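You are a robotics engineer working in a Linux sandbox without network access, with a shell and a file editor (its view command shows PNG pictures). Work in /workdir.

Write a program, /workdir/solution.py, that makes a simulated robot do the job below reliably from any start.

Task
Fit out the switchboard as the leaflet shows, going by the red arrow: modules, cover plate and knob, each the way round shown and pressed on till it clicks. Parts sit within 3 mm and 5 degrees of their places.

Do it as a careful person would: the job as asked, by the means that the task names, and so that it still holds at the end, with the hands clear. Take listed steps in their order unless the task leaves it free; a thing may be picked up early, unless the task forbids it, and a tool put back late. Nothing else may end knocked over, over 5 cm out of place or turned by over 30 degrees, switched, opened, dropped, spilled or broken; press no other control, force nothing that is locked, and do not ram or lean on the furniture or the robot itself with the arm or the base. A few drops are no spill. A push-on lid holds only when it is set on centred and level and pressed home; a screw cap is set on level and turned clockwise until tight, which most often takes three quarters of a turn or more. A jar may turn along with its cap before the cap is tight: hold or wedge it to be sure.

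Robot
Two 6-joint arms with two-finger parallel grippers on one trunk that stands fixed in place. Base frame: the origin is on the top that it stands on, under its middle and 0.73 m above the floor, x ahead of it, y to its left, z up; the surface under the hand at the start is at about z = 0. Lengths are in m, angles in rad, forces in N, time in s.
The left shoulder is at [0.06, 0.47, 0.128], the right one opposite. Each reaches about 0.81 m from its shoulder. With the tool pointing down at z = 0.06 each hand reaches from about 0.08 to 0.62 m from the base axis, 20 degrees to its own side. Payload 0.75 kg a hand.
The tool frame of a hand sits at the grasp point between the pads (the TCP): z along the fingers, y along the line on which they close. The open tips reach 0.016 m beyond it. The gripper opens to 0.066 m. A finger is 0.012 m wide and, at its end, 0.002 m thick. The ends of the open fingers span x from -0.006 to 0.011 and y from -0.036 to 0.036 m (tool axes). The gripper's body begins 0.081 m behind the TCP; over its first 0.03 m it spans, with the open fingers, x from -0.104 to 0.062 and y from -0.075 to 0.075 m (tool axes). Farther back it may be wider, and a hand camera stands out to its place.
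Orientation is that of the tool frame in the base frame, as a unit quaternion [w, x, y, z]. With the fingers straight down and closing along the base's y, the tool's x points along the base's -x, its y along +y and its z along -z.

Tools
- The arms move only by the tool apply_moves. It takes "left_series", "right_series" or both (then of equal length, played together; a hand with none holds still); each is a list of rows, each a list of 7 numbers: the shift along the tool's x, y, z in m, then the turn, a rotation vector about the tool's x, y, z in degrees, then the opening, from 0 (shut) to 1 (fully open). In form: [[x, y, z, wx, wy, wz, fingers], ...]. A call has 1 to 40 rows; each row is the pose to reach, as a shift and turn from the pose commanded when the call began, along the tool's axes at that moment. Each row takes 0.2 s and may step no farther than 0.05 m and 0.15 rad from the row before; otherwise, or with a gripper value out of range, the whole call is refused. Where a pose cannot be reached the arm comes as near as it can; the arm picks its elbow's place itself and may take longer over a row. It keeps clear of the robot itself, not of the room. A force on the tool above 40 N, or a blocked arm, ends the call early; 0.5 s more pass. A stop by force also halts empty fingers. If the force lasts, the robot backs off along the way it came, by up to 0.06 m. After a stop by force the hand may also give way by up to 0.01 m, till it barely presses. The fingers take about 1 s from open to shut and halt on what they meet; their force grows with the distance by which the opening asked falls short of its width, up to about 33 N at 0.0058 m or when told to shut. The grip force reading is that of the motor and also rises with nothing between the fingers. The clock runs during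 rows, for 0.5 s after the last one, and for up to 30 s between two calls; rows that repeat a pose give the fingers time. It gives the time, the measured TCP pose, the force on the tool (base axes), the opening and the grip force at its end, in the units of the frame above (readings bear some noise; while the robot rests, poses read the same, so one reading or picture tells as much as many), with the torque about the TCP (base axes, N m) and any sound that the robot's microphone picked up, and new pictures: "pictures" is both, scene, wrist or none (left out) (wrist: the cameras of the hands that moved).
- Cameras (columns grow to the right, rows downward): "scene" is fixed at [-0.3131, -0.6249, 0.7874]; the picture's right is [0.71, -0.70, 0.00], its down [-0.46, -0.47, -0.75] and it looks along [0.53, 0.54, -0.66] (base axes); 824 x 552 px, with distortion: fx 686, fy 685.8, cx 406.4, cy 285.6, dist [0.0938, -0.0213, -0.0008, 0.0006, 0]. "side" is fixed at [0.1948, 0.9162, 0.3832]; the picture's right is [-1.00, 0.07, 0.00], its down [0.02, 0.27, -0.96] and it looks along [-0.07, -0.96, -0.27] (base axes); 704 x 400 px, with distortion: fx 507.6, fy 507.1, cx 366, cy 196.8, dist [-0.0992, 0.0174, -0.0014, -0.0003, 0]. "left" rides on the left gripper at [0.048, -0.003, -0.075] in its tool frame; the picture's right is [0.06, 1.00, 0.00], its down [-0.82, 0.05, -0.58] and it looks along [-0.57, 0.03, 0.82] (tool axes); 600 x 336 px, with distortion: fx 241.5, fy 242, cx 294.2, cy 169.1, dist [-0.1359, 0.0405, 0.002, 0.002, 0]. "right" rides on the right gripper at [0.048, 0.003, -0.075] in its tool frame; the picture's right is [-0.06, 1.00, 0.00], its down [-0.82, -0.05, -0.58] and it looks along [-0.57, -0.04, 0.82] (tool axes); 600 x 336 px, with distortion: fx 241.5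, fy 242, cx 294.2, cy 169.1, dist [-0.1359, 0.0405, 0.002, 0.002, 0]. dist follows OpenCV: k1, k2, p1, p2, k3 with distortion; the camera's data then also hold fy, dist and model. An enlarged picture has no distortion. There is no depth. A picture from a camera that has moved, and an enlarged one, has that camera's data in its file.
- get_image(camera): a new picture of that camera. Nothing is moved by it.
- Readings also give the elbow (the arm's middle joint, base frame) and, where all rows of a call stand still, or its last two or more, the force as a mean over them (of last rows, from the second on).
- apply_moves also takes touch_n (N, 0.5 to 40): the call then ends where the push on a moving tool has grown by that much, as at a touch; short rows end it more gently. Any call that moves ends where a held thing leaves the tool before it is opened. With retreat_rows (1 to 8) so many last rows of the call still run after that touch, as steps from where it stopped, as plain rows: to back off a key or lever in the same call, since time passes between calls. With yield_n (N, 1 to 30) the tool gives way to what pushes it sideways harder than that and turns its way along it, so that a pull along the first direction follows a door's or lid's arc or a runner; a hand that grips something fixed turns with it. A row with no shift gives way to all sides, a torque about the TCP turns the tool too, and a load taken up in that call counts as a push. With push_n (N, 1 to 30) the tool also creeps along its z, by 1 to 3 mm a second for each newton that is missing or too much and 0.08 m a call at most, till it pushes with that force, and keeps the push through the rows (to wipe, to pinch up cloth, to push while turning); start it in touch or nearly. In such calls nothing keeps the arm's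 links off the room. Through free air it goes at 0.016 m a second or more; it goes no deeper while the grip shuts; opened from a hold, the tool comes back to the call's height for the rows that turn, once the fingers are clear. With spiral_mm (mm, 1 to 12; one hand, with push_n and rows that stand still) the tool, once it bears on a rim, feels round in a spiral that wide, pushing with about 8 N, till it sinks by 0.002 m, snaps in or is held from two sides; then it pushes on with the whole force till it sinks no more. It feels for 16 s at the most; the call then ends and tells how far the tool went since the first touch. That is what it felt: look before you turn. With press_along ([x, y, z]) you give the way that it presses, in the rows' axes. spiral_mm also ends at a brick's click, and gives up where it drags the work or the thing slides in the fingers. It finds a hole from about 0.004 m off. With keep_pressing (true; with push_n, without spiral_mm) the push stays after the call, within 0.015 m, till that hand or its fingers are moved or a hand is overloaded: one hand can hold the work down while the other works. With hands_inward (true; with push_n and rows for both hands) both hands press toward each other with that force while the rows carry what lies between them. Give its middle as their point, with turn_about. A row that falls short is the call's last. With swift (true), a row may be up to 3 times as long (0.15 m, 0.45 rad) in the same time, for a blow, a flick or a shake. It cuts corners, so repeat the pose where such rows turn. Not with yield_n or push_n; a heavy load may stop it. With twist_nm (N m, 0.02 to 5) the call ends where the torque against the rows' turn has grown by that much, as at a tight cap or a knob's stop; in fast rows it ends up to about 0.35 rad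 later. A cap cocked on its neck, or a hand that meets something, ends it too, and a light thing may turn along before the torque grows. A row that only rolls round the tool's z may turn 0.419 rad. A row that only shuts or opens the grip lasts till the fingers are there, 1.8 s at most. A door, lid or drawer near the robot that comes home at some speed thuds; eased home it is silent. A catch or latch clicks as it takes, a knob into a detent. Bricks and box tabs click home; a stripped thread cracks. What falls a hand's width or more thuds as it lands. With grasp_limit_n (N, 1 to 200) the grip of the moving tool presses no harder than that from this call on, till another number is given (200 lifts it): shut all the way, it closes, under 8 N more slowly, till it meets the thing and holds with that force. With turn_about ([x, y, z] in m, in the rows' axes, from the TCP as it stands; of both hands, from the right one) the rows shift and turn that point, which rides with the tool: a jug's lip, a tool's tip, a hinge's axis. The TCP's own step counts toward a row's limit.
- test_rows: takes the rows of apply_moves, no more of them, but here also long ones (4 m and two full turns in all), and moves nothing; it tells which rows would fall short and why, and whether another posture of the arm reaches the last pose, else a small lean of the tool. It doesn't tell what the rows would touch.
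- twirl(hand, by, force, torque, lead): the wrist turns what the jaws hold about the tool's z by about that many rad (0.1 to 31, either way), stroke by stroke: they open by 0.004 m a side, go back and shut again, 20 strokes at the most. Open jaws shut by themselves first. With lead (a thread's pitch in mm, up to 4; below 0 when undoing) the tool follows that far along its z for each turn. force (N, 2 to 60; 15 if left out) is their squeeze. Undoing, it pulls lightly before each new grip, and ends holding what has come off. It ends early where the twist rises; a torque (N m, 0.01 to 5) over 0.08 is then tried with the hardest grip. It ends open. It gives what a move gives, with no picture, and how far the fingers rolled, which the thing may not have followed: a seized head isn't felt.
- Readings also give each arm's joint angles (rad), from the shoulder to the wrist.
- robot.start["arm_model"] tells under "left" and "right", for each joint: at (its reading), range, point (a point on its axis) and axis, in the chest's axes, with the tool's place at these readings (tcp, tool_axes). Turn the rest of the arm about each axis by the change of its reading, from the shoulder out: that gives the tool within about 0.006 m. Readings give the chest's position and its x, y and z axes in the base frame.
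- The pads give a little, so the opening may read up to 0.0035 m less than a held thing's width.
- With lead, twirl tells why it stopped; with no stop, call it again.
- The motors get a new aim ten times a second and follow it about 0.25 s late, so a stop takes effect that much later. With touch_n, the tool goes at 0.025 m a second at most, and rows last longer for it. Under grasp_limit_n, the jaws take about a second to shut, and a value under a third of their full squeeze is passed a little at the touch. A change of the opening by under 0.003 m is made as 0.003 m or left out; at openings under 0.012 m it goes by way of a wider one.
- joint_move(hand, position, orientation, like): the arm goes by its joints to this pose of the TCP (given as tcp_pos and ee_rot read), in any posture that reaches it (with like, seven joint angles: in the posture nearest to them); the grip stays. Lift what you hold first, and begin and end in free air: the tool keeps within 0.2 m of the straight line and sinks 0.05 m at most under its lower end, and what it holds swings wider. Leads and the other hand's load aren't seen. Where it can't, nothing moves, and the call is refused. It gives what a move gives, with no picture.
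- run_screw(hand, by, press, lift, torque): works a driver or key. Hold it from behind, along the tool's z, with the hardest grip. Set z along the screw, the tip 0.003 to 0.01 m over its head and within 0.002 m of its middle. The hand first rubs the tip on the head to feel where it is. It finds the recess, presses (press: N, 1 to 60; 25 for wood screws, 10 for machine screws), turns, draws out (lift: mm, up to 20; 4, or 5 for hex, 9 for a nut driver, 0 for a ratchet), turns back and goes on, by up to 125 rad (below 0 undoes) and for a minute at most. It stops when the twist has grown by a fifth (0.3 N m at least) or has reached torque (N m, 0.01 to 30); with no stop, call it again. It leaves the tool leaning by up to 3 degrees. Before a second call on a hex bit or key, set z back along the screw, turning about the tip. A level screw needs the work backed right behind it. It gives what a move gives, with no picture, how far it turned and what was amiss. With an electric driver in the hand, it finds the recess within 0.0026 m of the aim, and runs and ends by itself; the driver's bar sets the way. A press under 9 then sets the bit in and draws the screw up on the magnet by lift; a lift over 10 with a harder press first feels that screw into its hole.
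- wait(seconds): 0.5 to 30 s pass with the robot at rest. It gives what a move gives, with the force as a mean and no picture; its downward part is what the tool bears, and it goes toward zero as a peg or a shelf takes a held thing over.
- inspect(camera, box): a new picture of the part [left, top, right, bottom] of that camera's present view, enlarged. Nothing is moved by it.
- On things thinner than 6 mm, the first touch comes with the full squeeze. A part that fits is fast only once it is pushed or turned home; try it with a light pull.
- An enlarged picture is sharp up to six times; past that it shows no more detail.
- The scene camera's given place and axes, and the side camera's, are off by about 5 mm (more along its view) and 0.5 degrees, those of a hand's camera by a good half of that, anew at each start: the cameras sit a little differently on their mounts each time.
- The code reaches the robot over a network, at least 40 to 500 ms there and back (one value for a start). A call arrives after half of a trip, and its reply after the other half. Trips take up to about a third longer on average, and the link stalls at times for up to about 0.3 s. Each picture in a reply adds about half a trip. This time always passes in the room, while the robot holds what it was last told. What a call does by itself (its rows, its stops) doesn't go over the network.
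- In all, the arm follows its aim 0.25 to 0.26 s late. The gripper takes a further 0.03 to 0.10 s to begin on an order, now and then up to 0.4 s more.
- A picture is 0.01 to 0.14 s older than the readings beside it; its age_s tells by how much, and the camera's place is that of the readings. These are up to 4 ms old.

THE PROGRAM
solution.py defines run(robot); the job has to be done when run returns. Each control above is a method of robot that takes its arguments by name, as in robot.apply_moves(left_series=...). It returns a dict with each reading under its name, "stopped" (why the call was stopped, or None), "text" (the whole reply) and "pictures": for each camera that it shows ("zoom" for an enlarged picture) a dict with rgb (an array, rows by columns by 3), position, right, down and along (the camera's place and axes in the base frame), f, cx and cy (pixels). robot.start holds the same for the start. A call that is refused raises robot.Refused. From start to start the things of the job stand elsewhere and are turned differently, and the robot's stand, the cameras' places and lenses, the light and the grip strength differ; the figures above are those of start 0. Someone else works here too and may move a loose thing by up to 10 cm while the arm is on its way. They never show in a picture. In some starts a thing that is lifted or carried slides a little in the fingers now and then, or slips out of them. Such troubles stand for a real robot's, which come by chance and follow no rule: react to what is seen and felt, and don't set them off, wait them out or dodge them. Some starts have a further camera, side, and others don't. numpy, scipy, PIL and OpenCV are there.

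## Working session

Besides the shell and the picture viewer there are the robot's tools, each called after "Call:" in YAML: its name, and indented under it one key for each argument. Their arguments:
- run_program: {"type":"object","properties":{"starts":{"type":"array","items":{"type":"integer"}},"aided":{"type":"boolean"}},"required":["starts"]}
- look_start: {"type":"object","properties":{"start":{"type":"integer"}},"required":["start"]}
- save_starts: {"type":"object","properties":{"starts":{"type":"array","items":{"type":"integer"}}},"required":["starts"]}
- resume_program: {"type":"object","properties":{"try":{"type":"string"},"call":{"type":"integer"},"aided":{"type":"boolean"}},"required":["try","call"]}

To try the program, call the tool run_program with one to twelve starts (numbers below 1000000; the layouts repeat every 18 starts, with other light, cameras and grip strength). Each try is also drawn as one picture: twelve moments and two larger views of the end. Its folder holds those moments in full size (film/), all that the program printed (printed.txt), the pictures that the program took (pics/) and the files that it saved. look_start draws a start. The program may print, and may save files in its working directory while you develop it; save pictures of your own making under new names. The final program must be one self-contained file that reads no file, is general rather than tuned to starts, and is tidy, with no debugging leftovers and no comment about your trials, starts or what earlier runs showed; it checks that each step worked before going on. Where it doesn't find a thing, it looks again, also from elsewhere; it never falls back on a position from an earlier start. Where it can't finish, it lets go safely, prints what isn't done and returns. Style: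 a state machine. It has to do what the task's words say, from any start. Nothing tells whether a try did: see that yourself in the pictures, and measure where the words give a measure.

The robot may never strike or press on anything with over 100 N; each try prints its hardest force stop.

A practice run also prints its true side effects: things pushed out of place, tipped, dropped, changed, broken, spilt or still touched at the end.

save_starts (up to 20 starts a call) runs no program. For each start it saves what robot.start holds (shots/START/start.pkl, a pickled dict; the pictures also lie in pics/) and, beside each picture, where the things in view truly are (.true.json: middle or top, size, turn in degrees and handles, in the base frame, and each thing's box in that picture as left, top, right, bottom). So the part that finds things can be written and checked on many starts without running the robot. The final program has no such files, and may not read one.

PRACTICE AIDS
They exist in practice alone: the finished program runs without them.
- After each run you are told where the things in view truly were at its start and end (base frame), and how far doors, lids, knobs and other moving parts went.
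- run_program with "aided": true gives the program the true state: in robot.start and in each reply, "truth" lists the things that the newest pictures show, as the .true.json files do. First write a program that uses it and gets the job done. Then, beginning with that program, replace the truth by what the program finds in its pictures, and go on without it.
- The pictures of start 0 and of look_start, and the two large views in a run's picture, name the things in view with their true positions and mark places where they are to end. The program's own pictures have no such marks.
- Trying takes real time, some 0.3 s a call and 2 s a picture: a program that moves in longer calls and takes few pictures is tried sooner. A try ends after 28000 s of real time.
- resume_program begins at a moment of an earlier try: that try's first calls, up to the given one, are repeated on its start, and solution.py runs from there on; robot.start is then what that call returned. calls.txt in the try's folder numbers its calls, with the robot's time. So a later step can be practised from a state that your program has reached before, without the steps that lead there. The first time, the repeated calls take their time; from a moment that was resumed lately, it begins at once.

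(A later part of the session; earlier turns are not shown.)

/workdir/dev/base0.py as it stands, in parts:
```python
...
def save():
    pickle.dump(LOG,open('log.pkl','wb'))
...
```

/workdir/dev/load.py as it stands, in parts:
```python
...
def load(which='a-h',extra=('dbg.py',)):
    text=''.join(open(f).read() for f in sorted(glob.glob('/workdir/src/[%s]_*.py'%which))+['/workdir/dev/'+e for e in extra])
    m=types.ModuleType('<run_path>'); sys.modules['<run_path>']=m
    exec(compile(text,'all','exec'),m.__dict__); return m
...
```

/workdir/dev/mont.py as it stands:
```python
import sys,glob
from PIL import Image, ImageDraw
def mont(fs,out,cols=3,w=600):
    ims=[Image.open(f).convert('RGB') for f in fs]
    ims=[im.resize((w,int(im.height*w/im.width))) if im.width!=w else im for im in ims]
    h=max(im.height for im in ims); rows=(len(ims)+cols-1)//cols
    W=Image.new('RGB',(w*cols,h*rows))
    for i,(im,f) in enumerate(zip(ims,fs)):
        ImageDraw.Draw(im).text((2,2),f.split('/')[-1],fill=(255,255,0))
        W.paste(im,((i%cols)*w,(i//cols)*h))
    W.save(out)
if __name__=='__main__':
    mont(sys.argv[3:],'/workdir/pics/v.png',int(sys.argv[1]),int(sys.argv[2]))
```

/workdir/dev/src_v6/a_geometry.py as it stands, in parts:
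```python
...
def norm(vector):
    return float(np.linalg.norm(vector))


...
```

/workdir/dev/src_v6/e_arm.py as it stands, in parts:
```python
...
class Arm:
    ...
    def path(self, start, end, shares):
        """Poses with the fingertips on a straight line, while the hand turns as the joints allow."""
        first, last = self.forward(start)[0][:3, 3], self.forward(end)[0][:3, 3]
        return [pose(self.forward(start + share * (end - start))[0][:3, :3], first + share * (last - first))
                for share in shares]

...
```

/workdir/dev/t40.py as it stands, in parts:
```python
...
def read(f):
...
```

View /workdir/runs/039_start261/film.png

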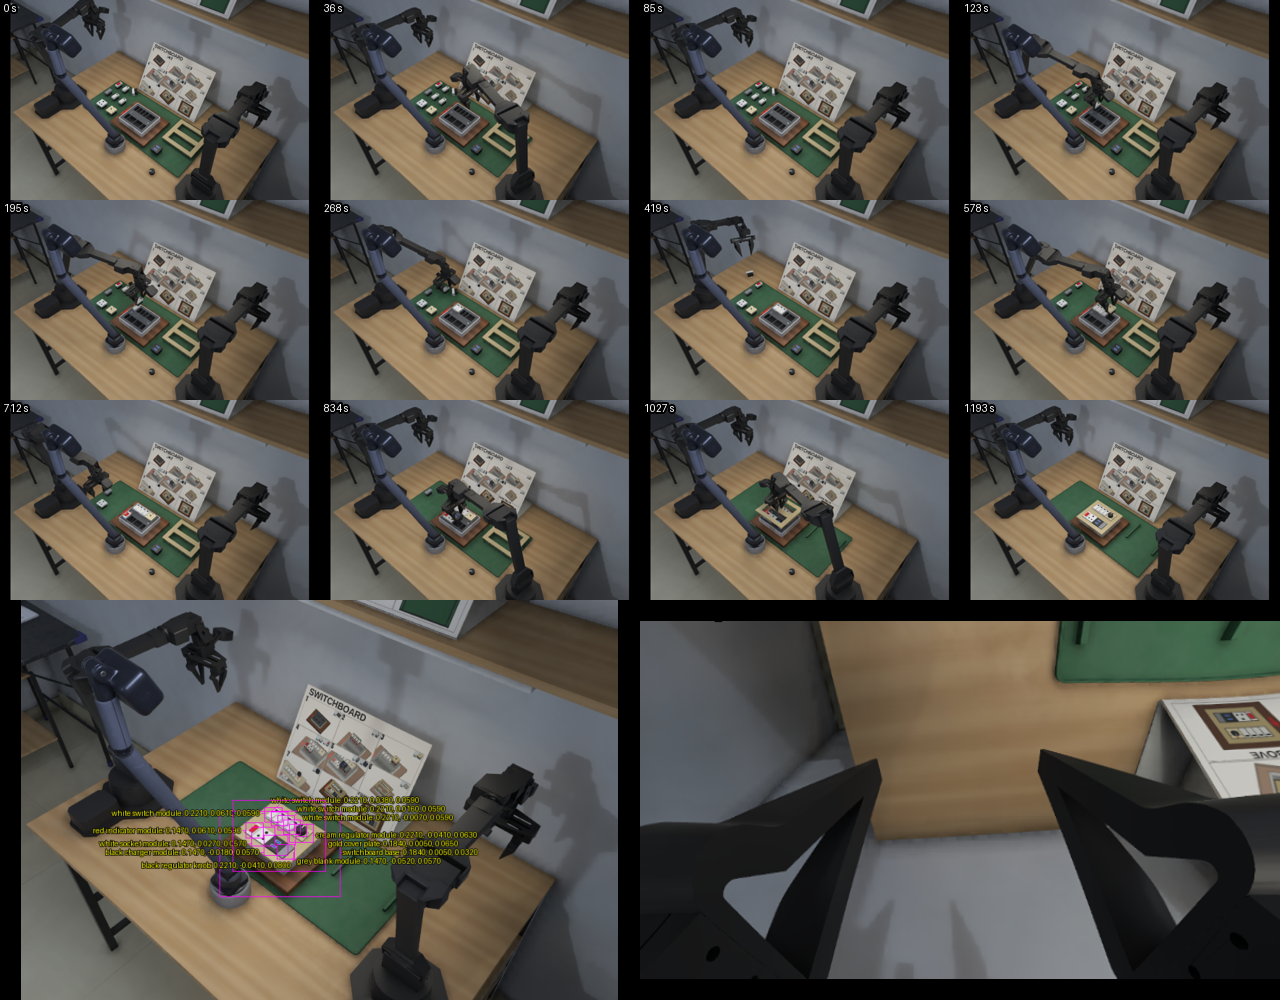

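```bash
cd /workdir && python3 dev/mont.py 3 420 runs/039_start261/pics/{291,296,302,304,310,314,333,341,343}_zoom.png
```

```text
(no output)
```

View /workdir/pics/v.png

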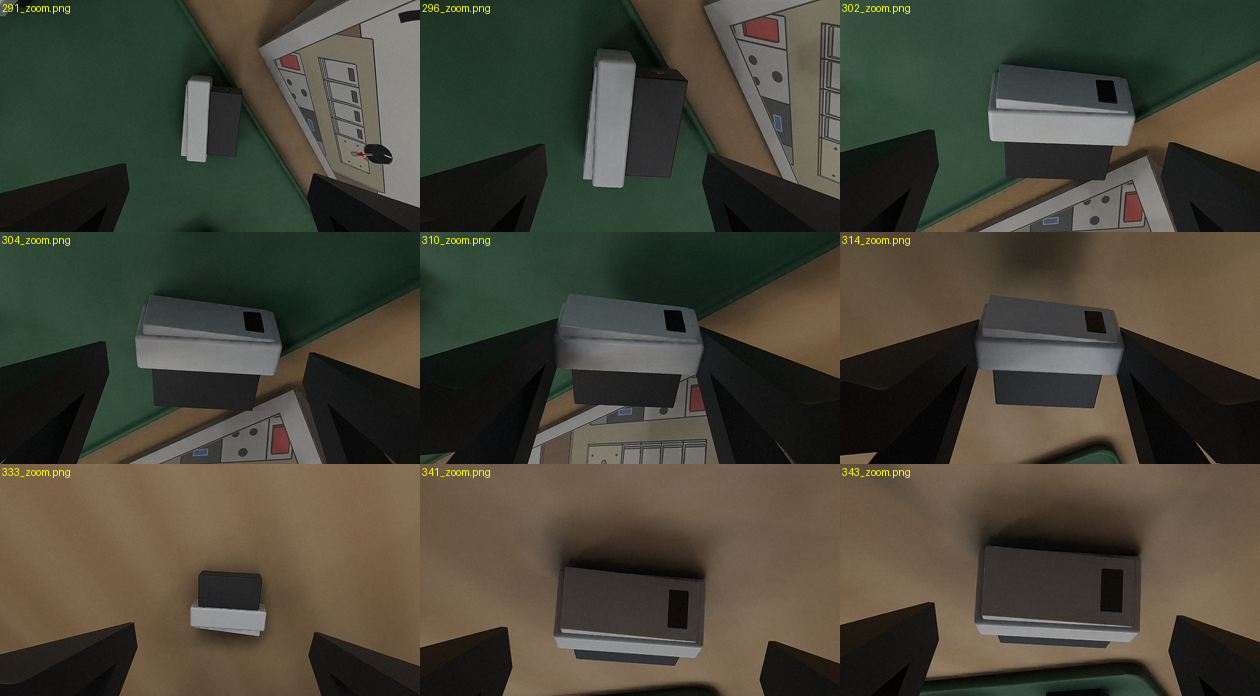

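```bash
cd /workdir && F=$(ls runs/039_start261/pics/*_zoom.png | awk -F/ '{n=substr($4,1,3)+0; if (n>=347) print}' | head -12); python3 dev/mont.py 4 320 $F
```

```text
(no output)
```

View /workdir/pics/v.png

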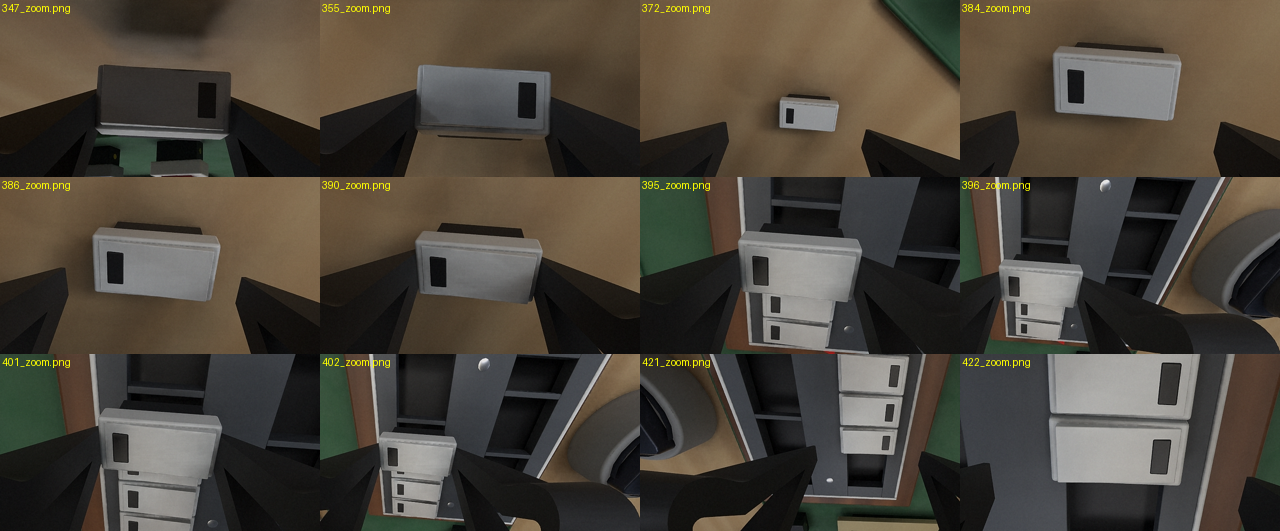

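Call:
run_program:
  starts: [228,236,15013,27514,38115,49316,512017,623018,734019,845020,956021,67022]

```text
start 228: the program ran to its end; ended at 1017 s after 828 calls; force stops 0; side effects: none; picture: runs/041_start228/film.png
truly, at the start (base frame, m): switchboard base middle [0.184, 0.005, 0.032], turned -90.0 degrees; white switch module middle [0.314, 0.185, 0.021], turned -90.0 degrees; white switch module middle [0.314, 0.245, 0.021], turned -90.0 degrees; white switch module middle [0.229, 0.185, 0.021], turned -90.0 degrees; white switch module middle [0.229, 0.245, 0.021], turned -90.0 degrees; red indicator module middle [0.314, 0.305, 0.021], turned -90.0 degrees; grey blank module middle [0.229, 0.305, 0.019], turned -90.0 degrees; white socket module middle [0.139, 0.26, 0.019], turned -90.0 degrees; black charger module middle [0.109, -0.18, 0.019], turned -90.0 degrees; cream regulator module middle [0.03, 0.092, 0.021], turned 179.0 degrees; gold cover plate middle [0.264, -0.245, 0.021], turned -90.0 degrees; black regulator knob middle [0.11, -0.326, 0.012], turned 75.0 degrees; switchboard leaflet middle [0.481, 0.0, 0.133], turned -90.0 degrees
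truly, at the end (base frame, m): switchboard base middle [0.184, 0.005, 0.032], turned -90.0 degrees; white switch module middle [0.221, 0.039, 0.059], turned -90.0 degrees; white switch module middle [0.222, -0.006, 0.059], turned -91.0 degrees; white switch module middle [0.221, 0.061, 0.059], turned -89.0 degrees; white switch module middle [0.222, 0.017, 0.059], turned -90.0 degrees; red indicator module middle [0.147, 0.061, 0.059], turned -90.0 degrees; grey blank module middle [0.147, -0.052, 0.057], turned -91.0 degrees; white socket module middle [0.147, 0.028, 0.057], turned -90.0 degrees; black charger module middle [0.147, -0.018, 0.057], turned -90.0 degrees; cream regulator module middle [0.221, -0.04, 0.063], turned -90.0 degrees; gold cover plate middle [0.184, 0.005, 0.065], turned -90.0 degrees; black regulator knob middle [0.221, -0.04, 0.08], turned -91.0 degrees

start 236: the program ran to its end; ended at 1299 s after 823 calls; force stops 0; side effects: none; picture: runs/041_start236/film.png
truly, at the start (base frame, m): switchboard base middle [0.184, 0.005, 0.032], turned -90.0 degrees; white switch module middle [0.342, 0.161, 0.015], turned 4.0 degrees; white switch module middle [0.314, 0.245, 0.021], turned -90.0 degrees; white switch module middle [0.229, 0.185, 0.021], turned -90.0 degrees; white switch module middle [0.229, 0.245, 0.021], turned -90.0 degrees; red indicator module middle [0.314, 0.305, 0.021], turned -90.0 degrees; grey blank module middle [0.229, 0.305, 0.019], turned -90.0 degrees; white socket module middle [0.139, 0.26, 0.019], turned -90.0 degrees; black charger module middle [0.0, -0.181, 0.015], turned 160.0 degrees; cream regulator module middle [0.139, 0.18, 0.025], turned -90.0 degrees; gold cover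 plate middle [0.264, -0.245, 0.021], turned -90.0 degrees; black regulator knob middle [0.107, -0.332, 0.012], turned -21.0 degrees; switchboard leaflet middle [0.483, 0.054, 0.133], turned -91.0 degrees
truly, at the end (base frame, m): switchboard base middle [0.184, 0.005, 0.032], turned -90.0 degrees; white switch module middle [0.221, -0.007, 0.059], turned -91.0 degrees; white switch module middle [0.221, 0.016, 0.059], turned -90.0 degrees; white switch module middle [0.221, 0.061, 0.059], turned -90.0 degrees; white switch module middle [0.221, 0.039, 0.059], turned -90.0 degrees; red indicator module middle [0.147, 0.061, 0.059], turned -91.0 degrees; grey blank module middle [0.147, -0.052, 0.057], turned -90.0 degrees; white socket module middle [0.147, 0.027, 0.057], turned -90.0 degrees; black charger module middle [0.147, -0.018, 0.057], turned 89.0 degrees; cream regulator module middle [0.221, -0.04, 0.063], turned -91.0 degrees; gold cover plate middle [0.184, 0.005, 0.065], turned -90.0 degrees; black regulator knob middle [0.221, -0.04, 0.08], turned -87.0 degrees; switchboard leaflet middle [0.483, 0.054, 0.133], turned -91.0 degrees

start 15013: the program ran to its end; ended at 1047 s after 855 calls; force stops 0; side effects: none; picture: runs/041_start15013/film.png
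truly, at the start (base frame, m): switchboard base middle [0.185, 0.004, 0.032], turned -89.0 degrees; white switch module middle [0.337, 0.11, 0.015], turned 167.0 degrees; white switch module middle [0.312, 0.246, 0.021], turned -89.0 degrees; white switch module middle [0.228, 0.184, 0.021], turned -89.0 degrees; white switch module middle [0.227, 0.244, 0.021], turned -89.0 degrees; red indicator module middle [0.311, 0.306, 0.021], turned -89.0 degrees; grey blank module middle [0.226, 0.304, 0.019], turned -89.0 degrees; white socket module middle [0.137, 0.258, 0.019], turned -89.0 degrees; black charger module middle [0.112, -0.182, 0.019], turned -89.0 degrees; cream regulator module middle [0.138, 0.178, 0.025], turned -89.0 degrees; gold cover plate middle [0.268, -0.245, 0.021], turned -89.0 degrees; black regulator knob middle [0.148, -0.326, 0.012], turned -7.0 degrees
truly, at the end (base frame, m): switchboard base middle [0.185, 0.004, 0.032], turned -89.0 degrees; white switch module middle [0.222, -0.007, 0.059], turned -89.0 degrees; white switch module middle [0.222, 0.015, 0.059], turned -89.0 degrees; white switch module middle [0.221, 0.061, 0.059], turned -89.0 degrees; white switch module middle [0.222, 0.038, 0.059], turned -89.0 degrees; red indicator module middle [0.147, 0.06, 0.059], turned -89.0 degrees; grey blank module middle [0.149, -0.053, 0.057], turned -89.0 degrees; white socket module middle [0.148, 0.026, 0.057], turned -89.0 degrees; black charger module middle [0.148, -0.019, 0.057], turned -89.0 degrees; cream regulator module middle [0.223, -0.041, 0.063], turned -89.0 degrees; gold cover plate middle [0.185, 0.004, 0.065], turned -89.0 degrees; black regulator knob middle [0.223, -0.041, 0.08], turned -90.0 degrees

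start 27514: the program ran to its end; ended at 1121 s after 806 calls; force stops 0; side effects: none; picture: runs/041_start27514/film.png
truly, at the start (base frame, m): switchboard base middle [0.184, 0.005, 0.032], turned -90.0 degrees; white switch module middle [0.336, 0.162, 0.015], turned -99.0 degrees; white switch module middle [0.314, 0.245, 0.021], turned -90.0 degrees; white switch module middle [0.229, 0.185, 0.021], turned -90.0 degrees; white switch module middle [0.229, 0.245, 0.021], turned -90.0 degrees; red indicator module middle [0.314, 0.305, 0.021], turned -90.0 degrees; grey blank module middle [0.229, 0.305, 0.019], turned -90.0 degrees; white socket module middle [0.139, 0.26, 0.019], turned -90.0 degrees; black charger module middle [0.109, -0.18, 0.019], turned -90.0 degrees; cream regulator module middle [0.139, 0.18, 0.025], turned -90.0 degrees; gold cover plate middle [0.264, -0.245, 0.021], turned -90.0 degrees; black regulator knob middle [0.109, -0.265, 0.012], turned -90.0 degrees
truly, at the end (base frame, m): switchboard base middle [0.184, 0.005, 0.032], turned -90.0 degrees; white switch module middle [0.221, -0.006, 0.059], turned -90.0 degrees; white switch module middle [0.221, 0.016, 0.059], turned -91.0 degrees; white switch module middle [0.221, 0.062, 0.059], turned -91.0 degrees; white switch module middle [0.221, 0.039, 0.059], turned -90.0 degrees; red indicator module middle [0.147, 0.062, 0.059], turned -90.0 degrees; grey blank module middle [0.147, -0.051, 0.057], turned -90.0 degrees; white socket module middle [0.147, 0.028, 0.057], turned -91.0 degrees; black charger module middle [0.147, -0.017, 0.057], turned -91.0 degrees; cream regulator module middle [0.221, -0.04, 0.063], turned -91.0 degrees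; gold cover plate middle [0.184, 0.005, 0.065], turned -90.0 degrees; black regulator knob middle [0.221, -0.04, 0.08], turned -90.0 degrees

start 38115: the program ran to its end; ended at 1134 s after 840 calls; force stops 0; side effects: none; picture: runs/041_start38115/film.png
truly, at the start (base frame, m): switchboard base middle [0.184, 0.005, 0.032], turned -90.0 degrees; white switch module middle [0.341, 0.196, 0.016], turned 140.0 degrees; white switch module middle [0.314, 0.245, 0.021], turned -90.0 degrees; white switch module middle [0.229, 0.185, 0.021], turned -90.0 degrees; white switch module middle [0.229, 0.245, 0.021], turned -90.0 degrees; red indicator module middle [0.314, 0.305, 0.021], turned -90.0 degrees; grey blank module middle [0.229, 0.305, 0.019], turned -90.0 degrees; white socket module middle [0.139, 0.26, 0.019], turned -90.0 degrees; black charger module middle [0.109, -0.18, 0.019], turned -90.0 degrees; cream regulator module middle [0.139, 0.18, 0.025], turned -90.0 degrees; gold cover plate middle [0.264, -0.245, 0.021], turned -90.0 degrees; black regulator knob middle [0.008, -0.239, 0.008], turned 46.0 degrees; switchboard leaflet middle [0.481, 0.0, 0.133], turned -90.0 degrees
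truly, at the end (base frame, m): switchboard base middle [0.184, 0.005, 0.032], turned -90.0 degrees; white switch module middle [0.221, -0.007, 0.059], turned -89.0 degrees; white switch module middle [0.221, 0.016, 0.059], turned -90.0 degrees; white switch module middle [0.221, 0.061, 0.059], turned -90.0 degrees; white switch module middle [0.221, 0.039, 0.059], turned -90.0 degrees; red indicator module middle [0.147, 0.061, 0.059], turned -90.0 degrees; grey blank module middle [0.147, -0.052, 0.057], turned 91.0 degrees; white socket module middle [0.147, 0.027, 0.057], turned -90.0 degrees; black charger module middle [0.147, -0.018, 0.057], turned -90.0 degrees; cream regulator module middle [0.221, -0.04, 0.063], turned -89.0 degrees; gold cover plate middle [0.184, 0.005, 0.065], turned -90.0 degrees; black regulator knob middle [0.221, -0.04, 0.08], turned -91.0 degrees

start 49316: the program ran to its end; ended at 1024 s after 816 calls; force stops 0; side effects: none; picture: runs/041_start49316/film.png
truly, at the start (base frame, m): switchboard base middle [0.184, 0.005, 0.032], turned -90.0 degrees; white switch module middle [0.314, 0.185, 0.021], turned -90.0 degrees; white switch module middle [0.314, 0.245, 0.021], turned -90.0 degrees; white switch module middle [0.229, 0.185, 0.021], turned -90.0 degrees; white switch module middle [0.229, 0.245, 0.021], turned -90.0 degrees; red indicator module middle [0.314, 0.305, 0.021], turned -90.0 degrees; grey blank module middle [0.229, 0.305, 0.019], turned -90.0 degrees; white socket module middle [0.139, 0.26, 0.019], turned -90.0 degrees; black charger module middle [0.109, -0.18, 0.019], turned -90.0 degrees; cream regulator module middle [0.004, 0.181, 0.021], turned -148.0 degrees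; gold cover plate middle [0.264, -0.245, 0.021], turned -90.0 degrees; black regulator knob middle [0.015, -0.313, 0.008], turned 146.0 degrees
truly, at the end (base frame, m): switchboard base middle [0.184, 0.005, 0.032], turned -90.0 degrees; white switch module middle [0.221, 0.039, 0.059], turned -90.0 degrees; white switch module middle [0.221, -0.007, 0.059], turned -90.0 degrees; white switch module middle [0.221, 0.061, 0.059], turned -90.0 degrees; white switch module middle [0.221, 0.016, 0.059], turned -90.0 degrees; red indicator module middle [0.147, 0.061, 0.059], turned -91.0 degrees; grey blank module middle [0.147, -0.052, 0.057], turned -90.0 degrees; white socket module middle [0.147, 0.027, 0.057], turned -90.0 degrees; black charger module middle [0.147, -0.018, 0.057], turned -90.0 degrees; cream regulator module middle [0.221, -0.04, 0.063], turned -90.0 degrees; gold cover plate middle [0.184, 0.005, 0.065], turned -90.0 degrees; black regulator knob middle [0.221, -0.04, 0.08], turned -90.0 degrees
truly, parts that move: green mailer front wall turns from 90 (shut) to 0 (open) degrees: 0 at the start, 0 to 0 on the way, 0 at the end

start 512017: the program ran to its end; ended at 1219 s after 856 calls; force stops 0; side effects: none; picture: runs/041_start512017/film.png
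truly, at the start (base frame, m): switchboard base middle [0.184, 0.005, 0.032], turned -90.0 degrees; white switch module middle [0.332, 0.097, 0.015], turned 140.0 degrees; white switch module middle [0.314, 0.245, 0.021], turned -90.0 degrees; white switch module middle [0.229, 0.185, 0.021], turned -90.0 degrees; white switch module middle [0.229, 0.245, 0.021], turned -90.0 degrees; red indicator module middle [0.314, 0.305, 0.021], turned -90.0 degrees; grey blank module middle [0.229, 0.305, 0.019], turned -90.0 degrees; white socket module middle [0.139, 0.26, 0.019], turned -90.0 degrees; black charger module middle [0.109, -0.18, 0.019], turned -90.0 degrees; cream regulator module middle [0.139, 0.18, 0.025], turned -90.0 degrees; gold cover plate middle [0.264, -0.245, 0.021], turned -90.0 degrees; black regulator knob middle [0.109, -0.265, 0.012], turned -90.0 degrees
truly, at the end (base frame, m): switchboard base middle [0.184, 0.005, 0.032], turned -90.0 degrees; white switch module middle [0.221, -0.006, 0.059], turned -90.0 degrees; white switch module middle [0.221, 0.016, 0.059], turned -89.0 degrees; white switch module middle [0.221, 0.061, 0.059], turned -90.0 degrees; white switch module middle [0.221, 0.039, 0.059], turned -89.0 degrees; red indicator module middle [0.147, 0.061, 0.059], turned -89.0 degrees; grey blank module middle [0.147, -0.052, 0.057], turned -90.0 degrees; white socket module middle [0.147, 0.028, 0.057], turned -91.0 degrees; black charger module middle [0.147, -0.018, 0.057], turned -89.0 degrees; cream regulator module middle [0.221, -0.04, 0.063], turned -89.0 degrees; gold cover plate middle [0.184, 0.005, 0.065], turned -90.0 degrees; black regulator knob middle [0.221, -0.04, 0.08], turned -91.0 degrees

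start 623018: the program ran to its end; ended at 1117 s after 842 calls; force stops 0; side effects: none; picture: runs/041_start623018/film.png
truly, at the start (base frame, m): switchboard base middle [0.184, 0.005, 0.032], turned -90.0 degrees; white switch module middle [0.342, 0.161, 0.015], turned 4.0 degrees; white switch module middle [0.314, 0.245, 0.021], turned -90.0 degrees; white switch module middle [0.229, 0.185, 0.021], turned -90.0 degrees; white switch module middle [0.229, 0.245, 0.021], turned -90.0 degrees; red indicator module middle [0.314, 0.305, 0.021], turned -90.0 degrees; grey blank module middle [0.229, 0.305, 0.019], turned -90.0 degrees; white socket module middle [0.139, 0.26, 0.019], turned -90.0 degrees; black charger module middle [0.0, -0.181, 0.015], turned 160.0 degrees; cream regulator module middle [0.139, 0.18, 0.025], turned -90.0 degrees; gold cover plate middle [0.264, -0.245, 0.021], turned -90.0 degrees; black regulator knob middle [0.107, -0.332, 0.012], turned -21.0 degrees; switchboard leaflet middle [0.483, 0.054, 0.133], turned -91.0 degrees
truly, at the end (base frame, m): switchboard base middle [0.184, 0.005, 0.032], turned -90.0 degrees; white switch module middle [0.221, -0.007, 0.059], turned -89.0 degrees; white switch module middle [0.221, 0.016, 0.059], turned -89.0 degrees; white switch module middle [0.221, 0.061, 0.059], turned -90.0 degrees; white switch module middle [0.221, 0.039, 0.059], turned -89.0 degrees; red indicator module middle [0.147, 0.061, 0.059], turned -89.0 degrees; grey blank module middle [0.147, -0.052, 0.057], turned -90.0 degrees; white socket module middle [0.147, 0.027, 0.057], turned -90.0 degrees; black charger module middle [0.147, -0.018, 0.057], turned 91.0 degrees; cream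 regulator module middle [0.221, -0.04, 0.063], turned -90.0 degrees; gold cover plate middle [0.184, 0.005, 0.065], turned -90.0 degrees; black regulator knob middle [0.221, -0.04, 0.08], turned -90.0 degrees

start 734019: the program ran to its end; ended at 1567 s after 1000 calls; force stops 0; side effects: none; picture: runs/041_start734019/film.png
truly, at the start (base frame, m): switchboard base middle [0.184, 0.005, 0.032], turned -90.0 degrees; white switch module middle [0.334, 0.084, 0.015], turned 144.0 degrees; white switch module middle [0.314, 0.245, 0.021], turned -90.0 degrees; white switch module middle [0.229, 0.185, 0.021], turned -90.0 degrees; white switch module middle [0.229, 0.245, 0.021], turned -90.0 degrees; red indicator module middle [0.314, 0.305, 0.021], turned -90.0 degrees; grey blank module middle [0.229, 0.305, 0.019], turned -90.0 degrees; white socket module middle [0.139, 0.26, 0.019], turned -90.0 degrees; black charger module middle [0.109, -0.18, 0.019], turned -90.0 degrees; cream regulator module middle [0.139, 0.18, 0.025], turned -90.0 degrees; gold cover plate middle [0.264, -0.245, 0.021], turned -90.0 degrees; black regulator knob middle [0.048, -0.328, 0.008], turned 65.0 degrees
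truly, at the end (base frame, m): switchboard base middle [0.184, 0.005, 0.032], turned -90.0 degrees; white switch module middle [0.221, -0.007, 0.059], turned -90.0 degrees; white switch module middle [0.221, 0.016, 0.059], turned -91.0 degrees; white switch module middle [0.221, 0.061, 0.059], turned -91.0 degrees; white switch module middle [0.221, 0.039, 0.059], turned -91.0 degrees; red indicator module middle [0.147, 0.061, 0.059], turned -90.0 degrees; grey blank module middle [0.147, -0.052, 0.057], turned -91.0 degrees; white socket module middle [0.147, 0.027, 0.057], turned -90.0 degrees; black charger module middle [0.147, -0.018, 0.057], turned -90.0 degrees; cream regulator module middle [0.221, -0.041, 0.063], turned -90.0 degrees; gold cover plate middle [0.184, 0.005, 0.065], turned -90.0 degrees; black regulator knob middle [0.221, -0.041, 0.08], turned -90.0 degrees

start 845020: the program ran to its end; ended at 1100 s after 809 calls; force stops 0; side effects: none; picture: runs/041_start845020/film.png
truly, at the start (base frame, m): switchboard base middle [0.184, 0.005, 0.032], turned -90.0 degrees; white switch module middle [0.336, 0.162, 0.015], turned -99.0 degrees; white switch module middle [0.314, 0.245, 0.021], turned -90.0 degrees; white switch module middle [0.229, 0.185, 0.021], turned -90.0 degrees; white switch module middle [0.229, 0.245, 0.021], turned -90.0 degrees; red indicator module middle [0.314, 0.305, 0.021], turned -90.0 degrees; grey blank module middle [0.229, 0.305, 0.019], turned -90.0 degrees; white socket module middle [0.139, 0.26, 0.019], turned -90.0 degrees; black charger module middle [0.109, -0.18, 0.019], turned -90.0 degrees; cream regulator module middle [0.139, 0.18, 0.025], turned -90.0 degrees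; gold cover plate middle [0.264, -0.245, 0.021], turned -90.0 degrees; black regulator knob middle [0.109, -0.265, 0.012], turned -90.0 degrees
truly, at the end (base frame, m): switchboard base middle [0.184, 0.005, 0.032], turned -90.0 degrees; white switch module middle [0.221, -0.006, 0.059], turned -91.0 degrees; white switch module middle [0.221, 0.016, 0.059], turned -91.0 degrees; white switch module middle [0.221, 0.062, 0.059], turned -92.0 degrees; white switch module middle [0.221, 0.039, 0.059], turned -91.0 degrees; red indicator module middle [0.147, 0.062, 0.059], turned -90.0 degrees; grey blank module middle [0.147, -0.051, 0.057], turned -90.0 degrees; white socket module middle [0.147, 0.028, 0.057], turned -91.0 degrees; black charger module middle [0.147, -0.018, 0.057], turned -90.0 degrees; cream regulator module middle [0.221, -0.04, 0.063], turned -91.0 degrees; gold cover plate middle [0.184, 0.005, 0.065], turned -90.0 degrees; black regulator knob middle [0.221, -0.04, 0.08], turned -90.0 degrees

start 956021: the program ran to its end; ended at 1296 s after 827 calls; force stops 0; side effects: none; picture: runs/041_start956021/film.png
truly, at the start (base frame, m): switchboard base middle [0.184, 0.005, 0.032], turned -90.0 degrees; white switch module middle [0.314, 0.185, 0.021], turned -90.0 degrees; white switch module middle [0.314, 0.245, 0.021], turned -90.0 degrees; white switch module middle [0.229, 0.185, 0.021], turned -90.0 degrees; white switch module middle [0.229, 0.245, 0.021], turned -90.0 degrees; red indicator module middle [0.314, 0.305, 0.021], turned -90.0 degrees; grey blank module middle [0.229, 0.305, 0.019], turned -90.0 degrees; white socket module middle [0.139, 0.26, 0.019], turned -90.0 degrees;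 black charger module middle [0.109, -0.18, 0.019], turned -90.0 degrees; cream regulator module middle [0.139, 0.18, 0.025], turned -90.0 degrees; gold cover plate middle [0.264, -0.245, 0.021], turned -90.0 degrees; black regulator knob middle [-0.013, -0.278, 0.008], turned 137.0 degrees
truly, at the end (base frame, m): switchboard base middle [0.184, 0.005, 0.032], turned -90.0 degrees; white switch module middle [0.221, 0.039, 0.059], turned -90.0 degrees; white switch module middle [0.221, -0.006, 0.059], turned -90.0 degrees; white switch module middle [0.221, 0.062, 0.059], turned -90.0 degrees; white switch module middle [0.221, 0.017, 0.059], turned -90.0 degrees; red indicator module middle [0.147, 0.062, 0.059], turned -91.0 degrees; grey blank module middle [0.147, -0.051, 0.057], turned -91.0 degrees; white socket module middle [0.147, 0.028, 0.057], turned -90.0 degrees; black charger module middle [0.147, -0.017, 0.057], turned -89.0 degrees; cream regulator module middle [0.221, -0.04, 0.063], turned -90.0 degrees; gold cover plate middle [0.184, 0.005, 0.065], turned -90.0 degrees; black regulator knob middle [0.221, -0.04, 0.08], turned -90.0 degrees; red t-shirt middle [0.293, 0.3, -0.189], its own corners (two of the hem, then the upper outer ends) [[0.249, 0.164, -0.228], [0.274, 0.3, -0.229], [0.37, 0.214, -0.227], [0.214, 0.23, -0.229]], the middle of its top edge [0.302, 0.439, -0.221], 13% lying open

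start 67022: the program ran to its end; ended at 965 s after 790 calls; force stops 0; side effects: none; picture: runs/041_start67022/film.png
truly, at the start (base frame, m): switchboard base middle [0.184, 0.005, 0.032], turned -90.0 degrees; white switch module middle [0.314, 0.185, 0.021], turned -90.0 degrees; white switch module middle [0.314, 0.245, 0.021], turned -90.0 degrees; white switch module middle [0.229, 0.185, 0.021], turned -90.0 degrees; white switch module middle [0.229, 0.245, 0.021], turned -90.0 degrees; red indicator module middle [0.314, 0.305, 0.021], turned -90.0 degrees; grey blank module middle [0.229, 0.305, 0.019], turned -90.0 degrees; white socket module middle [0.139, 0.26, 0.019], turned -90.0 degrees; black charger module middle [0.109, -0.18, 0.019], turned -90.0 degrees; cream regulator module middle [0.139, 0.18, 0.025], turned -90.0 degrees; gold cover plate middle [0.264, -0.245, 0.021], turned -90.0 degrees; black regulator knob middle [0.109, -0.265, 0.012], turned -90.0 degrees; switchboard leaflet middle [0.483, 0.0, 0.133], turned -89.0 degrees
truly, at the end (base frame, m): switchboard base middle [0.184, 0.005, 0.032], turned -90.0 degrees; white switch module middle [0.221, 0.039, 0.059], turned -90.0 degrees; white switch module middle [0.221, -0.006, 0.059], turned -91.0 degrees; white switch module middle [0.221, 0.062, 0.059], turned -89.0 degrees; white switch module middle [0.221, 0.017, 0.059], turned -90.0 degrees; red indicator module middle [0.147, 0.062, 0.059], turned -91.0 degrees; grey blank module middle [0.147, -0.051, 0.057], turned -89.0 degrees; white socket module middle [0.147, 0.028, 0.057], turned -91.0 degrees; black charger module middle [0.147, -0.017, 0.057], turned -90.0 degrees; cream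 regulator module middle [0.221, -0.04, 0.063], turned -90.0 degrees; gold cover plate middle [0.184, 0.005, 0.065], turned -90.0 degrees; black regulator knob middle [0.221, -0.04, 0.08], turned -90.0 degrees
```

```bash
cd /workdir && cat > dev/t61.py <<'E'
import sys,glob,json,os
import numpy as np
from PIL import Image, ImageDraw
# crops of a standing part's body as seen from +x and from -x
def views(where, runs, before):
    out=[]
    for run in runs:
        for f in sorted(glob.glob(run+'/pics/*_zoom.json')):
            if int(os.path.basename(f).split('_')[0])>before: continue
            d=json.load(open(f)); eye=np.array(d['position']); v=np.array(where)-eye
            z=v@np.array(d['along'])
            if z<=0: continue
            u=d['cx']+d['f']*(v@np.array(d['right']))/z; w=d['cy']+d['f']*(v@np.array(d['down']))/z
            s=d['f']/z; r=0.04*s
            W,H=Image.open(f[:-5]+'.png').size
            if r*.6<u<W-r*.6 and r*.6<w<H-r*.6:
                out.append((-v[0]/np.linalg.norm(v), s/1000, f[:-5]+'.png',(u-r,w-r,u+r,w+r)))
    return out
runs=sorted(glob.glob('runs/039_*')+glob.glob('runs/040_*')+glob.glob('runs/041_*'))
runs=[r for r in runs if int(r.split('start')[1])%18 not in (1,2)]
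tiles=[]
for name,where,before in (('blank',(0.229,0.305,0.019),600),('charger',(0.109,-0.18,0.019),500),('indicator',(0.314,0.305,0.019),380)):
    vs=views(where,runs,before)
    for sign in (1,-1):
        for c,s,f,b in sorted(vs,key=lambda t:-(max(0,sign*t[0]-0.3))*min(t[1],2))[:3]:
            im=np.array(Image.open(f).convert('RGB').crop(b).resize((210,210),Image.BICUBIC))/255
            im=Image.fromarray((255*im**0.6).astype('uint8')); ImageDraw.Draw(im).text((2,2),f'{name} {c:+.2f}',fill=(255,255,0)); tiles.append(im)
W=Image.new('RGB',(210*6,210*3))
for i,t in enumerate(tiles): W.paste(t,(i%6*210,i//6*210))
W.save('pics/v.png')
E
python3 dev/t61.py
```

```text
(no output)
```

View /workdir/pics/v.png

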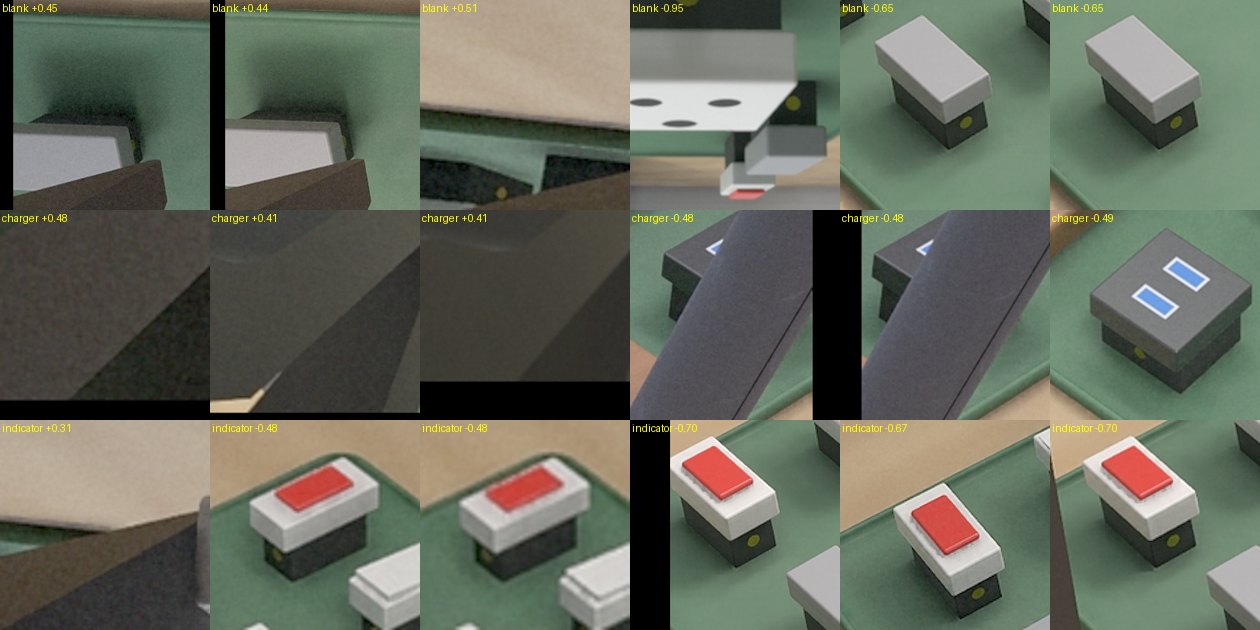

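```bash
cd /workdir && cat > dev/t62.py <<'E'
exec(open('dev/t61.py').read().split("runs=sorted")[0])
tiles=[]
for run in ('runs/039_start254','runs/041_start236','runs/041_start623018'):
    vs=views((0.0,-0.181,0.015),[run],500)
    for c,s,f,b in sorted(vs,key=lambda t:-t[1]*(t[0]<-0.1))[:1]:
        im=np.array(Image.open(f).convert('RGB').crop(b).resize((300,300),Image.BICUBIC))/255
        im=Image.fromarray((255*im**0.6).astype('uint8')); ImageDraw.Draw(im).text((2,2),f[5:],fill=(255,255,0)); tiles.append(im)
        print(f,json.load(open(f[:-4]+'.json'))['position'])
W=Image.new('RGB',(300*3,300))
for i,t in enumerate(tiles): W.paste(t,(i*300,0))
W.save('pics/v.png')
E
python3 dev/t62.py
```

```text
runs/039_start254/pics/056_zoom.png [-0.397, -0.624, 0.7245]
runs/041_start236/pics/063_zoom.png [-0.3487, -0.536, 0.8336]
runs/041_start623018/pics/058_zoom.png [-0.3893, -0.6396, 0.6993]
```

View /workdir/pics/v.png

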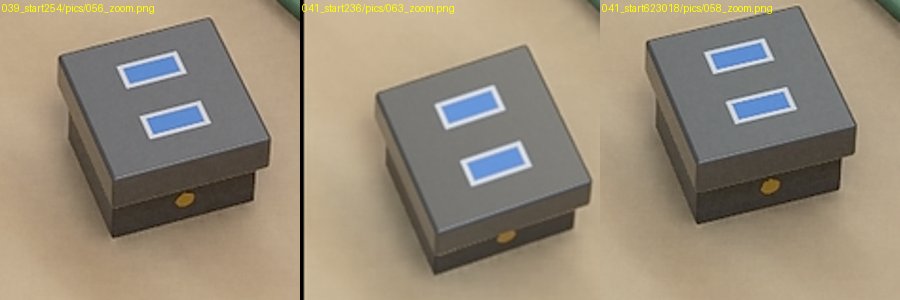

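```bash
cd /workdir && cmp solution.py dev/final_v3.py && echo same && sed -n 1,32p solution.py && grep -n -E "open\(|truth|pickle|imwrite|\.save\(|TODO|debug|trace|aided" solution.py; echo "--- prints"; grep -n "print(" solution.py; echo "--- printed"; for f in runs/039_*/printed.txt runs/040_*/printed.txt runs/041_*/printed.txt; do [ -s $f ] && grep -H . $f | cut -c6-110; done; echo "--- comments"; grep -n "#" solution.py | cut -c1-110
```

```text
same
"""Fits out the switchboard: nine modules, the cover plate and the knob, in the leaflet's order.

Each thing is located by fitting its edges to pictures. The scene camera finds the parts roughly. The hands' cameras
measure each part before it is taken, in the fingers and in its seat, and they measure the base, which cancels the
arms' errors. A part that cannot be seated from the way it lies is first turned over on the free table.
"""
import contextlib
import copy
import functools
import itertools
import re
from collections import Counter
from dataclasses import dataclass

import cv2
import numpy as np
from scipy.ndimage import gaussian_filter1d
from scipy.spatial.transform import Rotation

MM = 1e-3
DEG = np.pi / 180
EX, EY, EZ = np.eye(3)


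# ---------------------------------------------------------------- geometry

def rot(vector):
    return cv2.Rodrigues(np.asarray(vector, float))[0]


def rotvec(matrix):
    return Rotation.from_matrix(matrix).as_rotvec()
--- prints
1873:                print(f"the {step.kind} is not in its seat")
1958:            print("not done:", ", ".join(step.kind for step in self.steps))
1968:            print(trouble)
--- printed
039_start253/printed.txt:stopped in row 7 (right hand): the held thing left the tool; the commanded pose 
039_start256/printed.txt:stopped in row 1 (right hand): the held thing left the tool; the commanded pose 
039_start261/printed.txt:the switch is not seen in the fingers
040_start267/printed.txt:stopped in row 9 (left hand): the held thing left the tool; the commanded pose i
040_start267/printed.txt:stopped in row 7 (right hand): the held thing left the tool; the commanded pose 
040_start267/printed.txt:stopped in row 11 (right hand): the held thing left the tool; the commanded pose
040_start267/printed.txt:the plate is not in its seat
--- comments
25:# ---------------------------------------------------------------- geometry
114:# ------------------------------------------------------------------ shapes
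223:# ------------------------------------------------------------------ vision
475:# ------------------------------------------------------------------- parts
617:# --------------------------------------------------------------------- arm
896:# ------------------------------------------------------------------ search
1055:# ---------------------------------------------------------------- planning
1289:# --------------------------------------------------------------------- job
1342:    # --- what is where
1373:    # --- moving
1452:    # --- looking
1615:    # --- states
```

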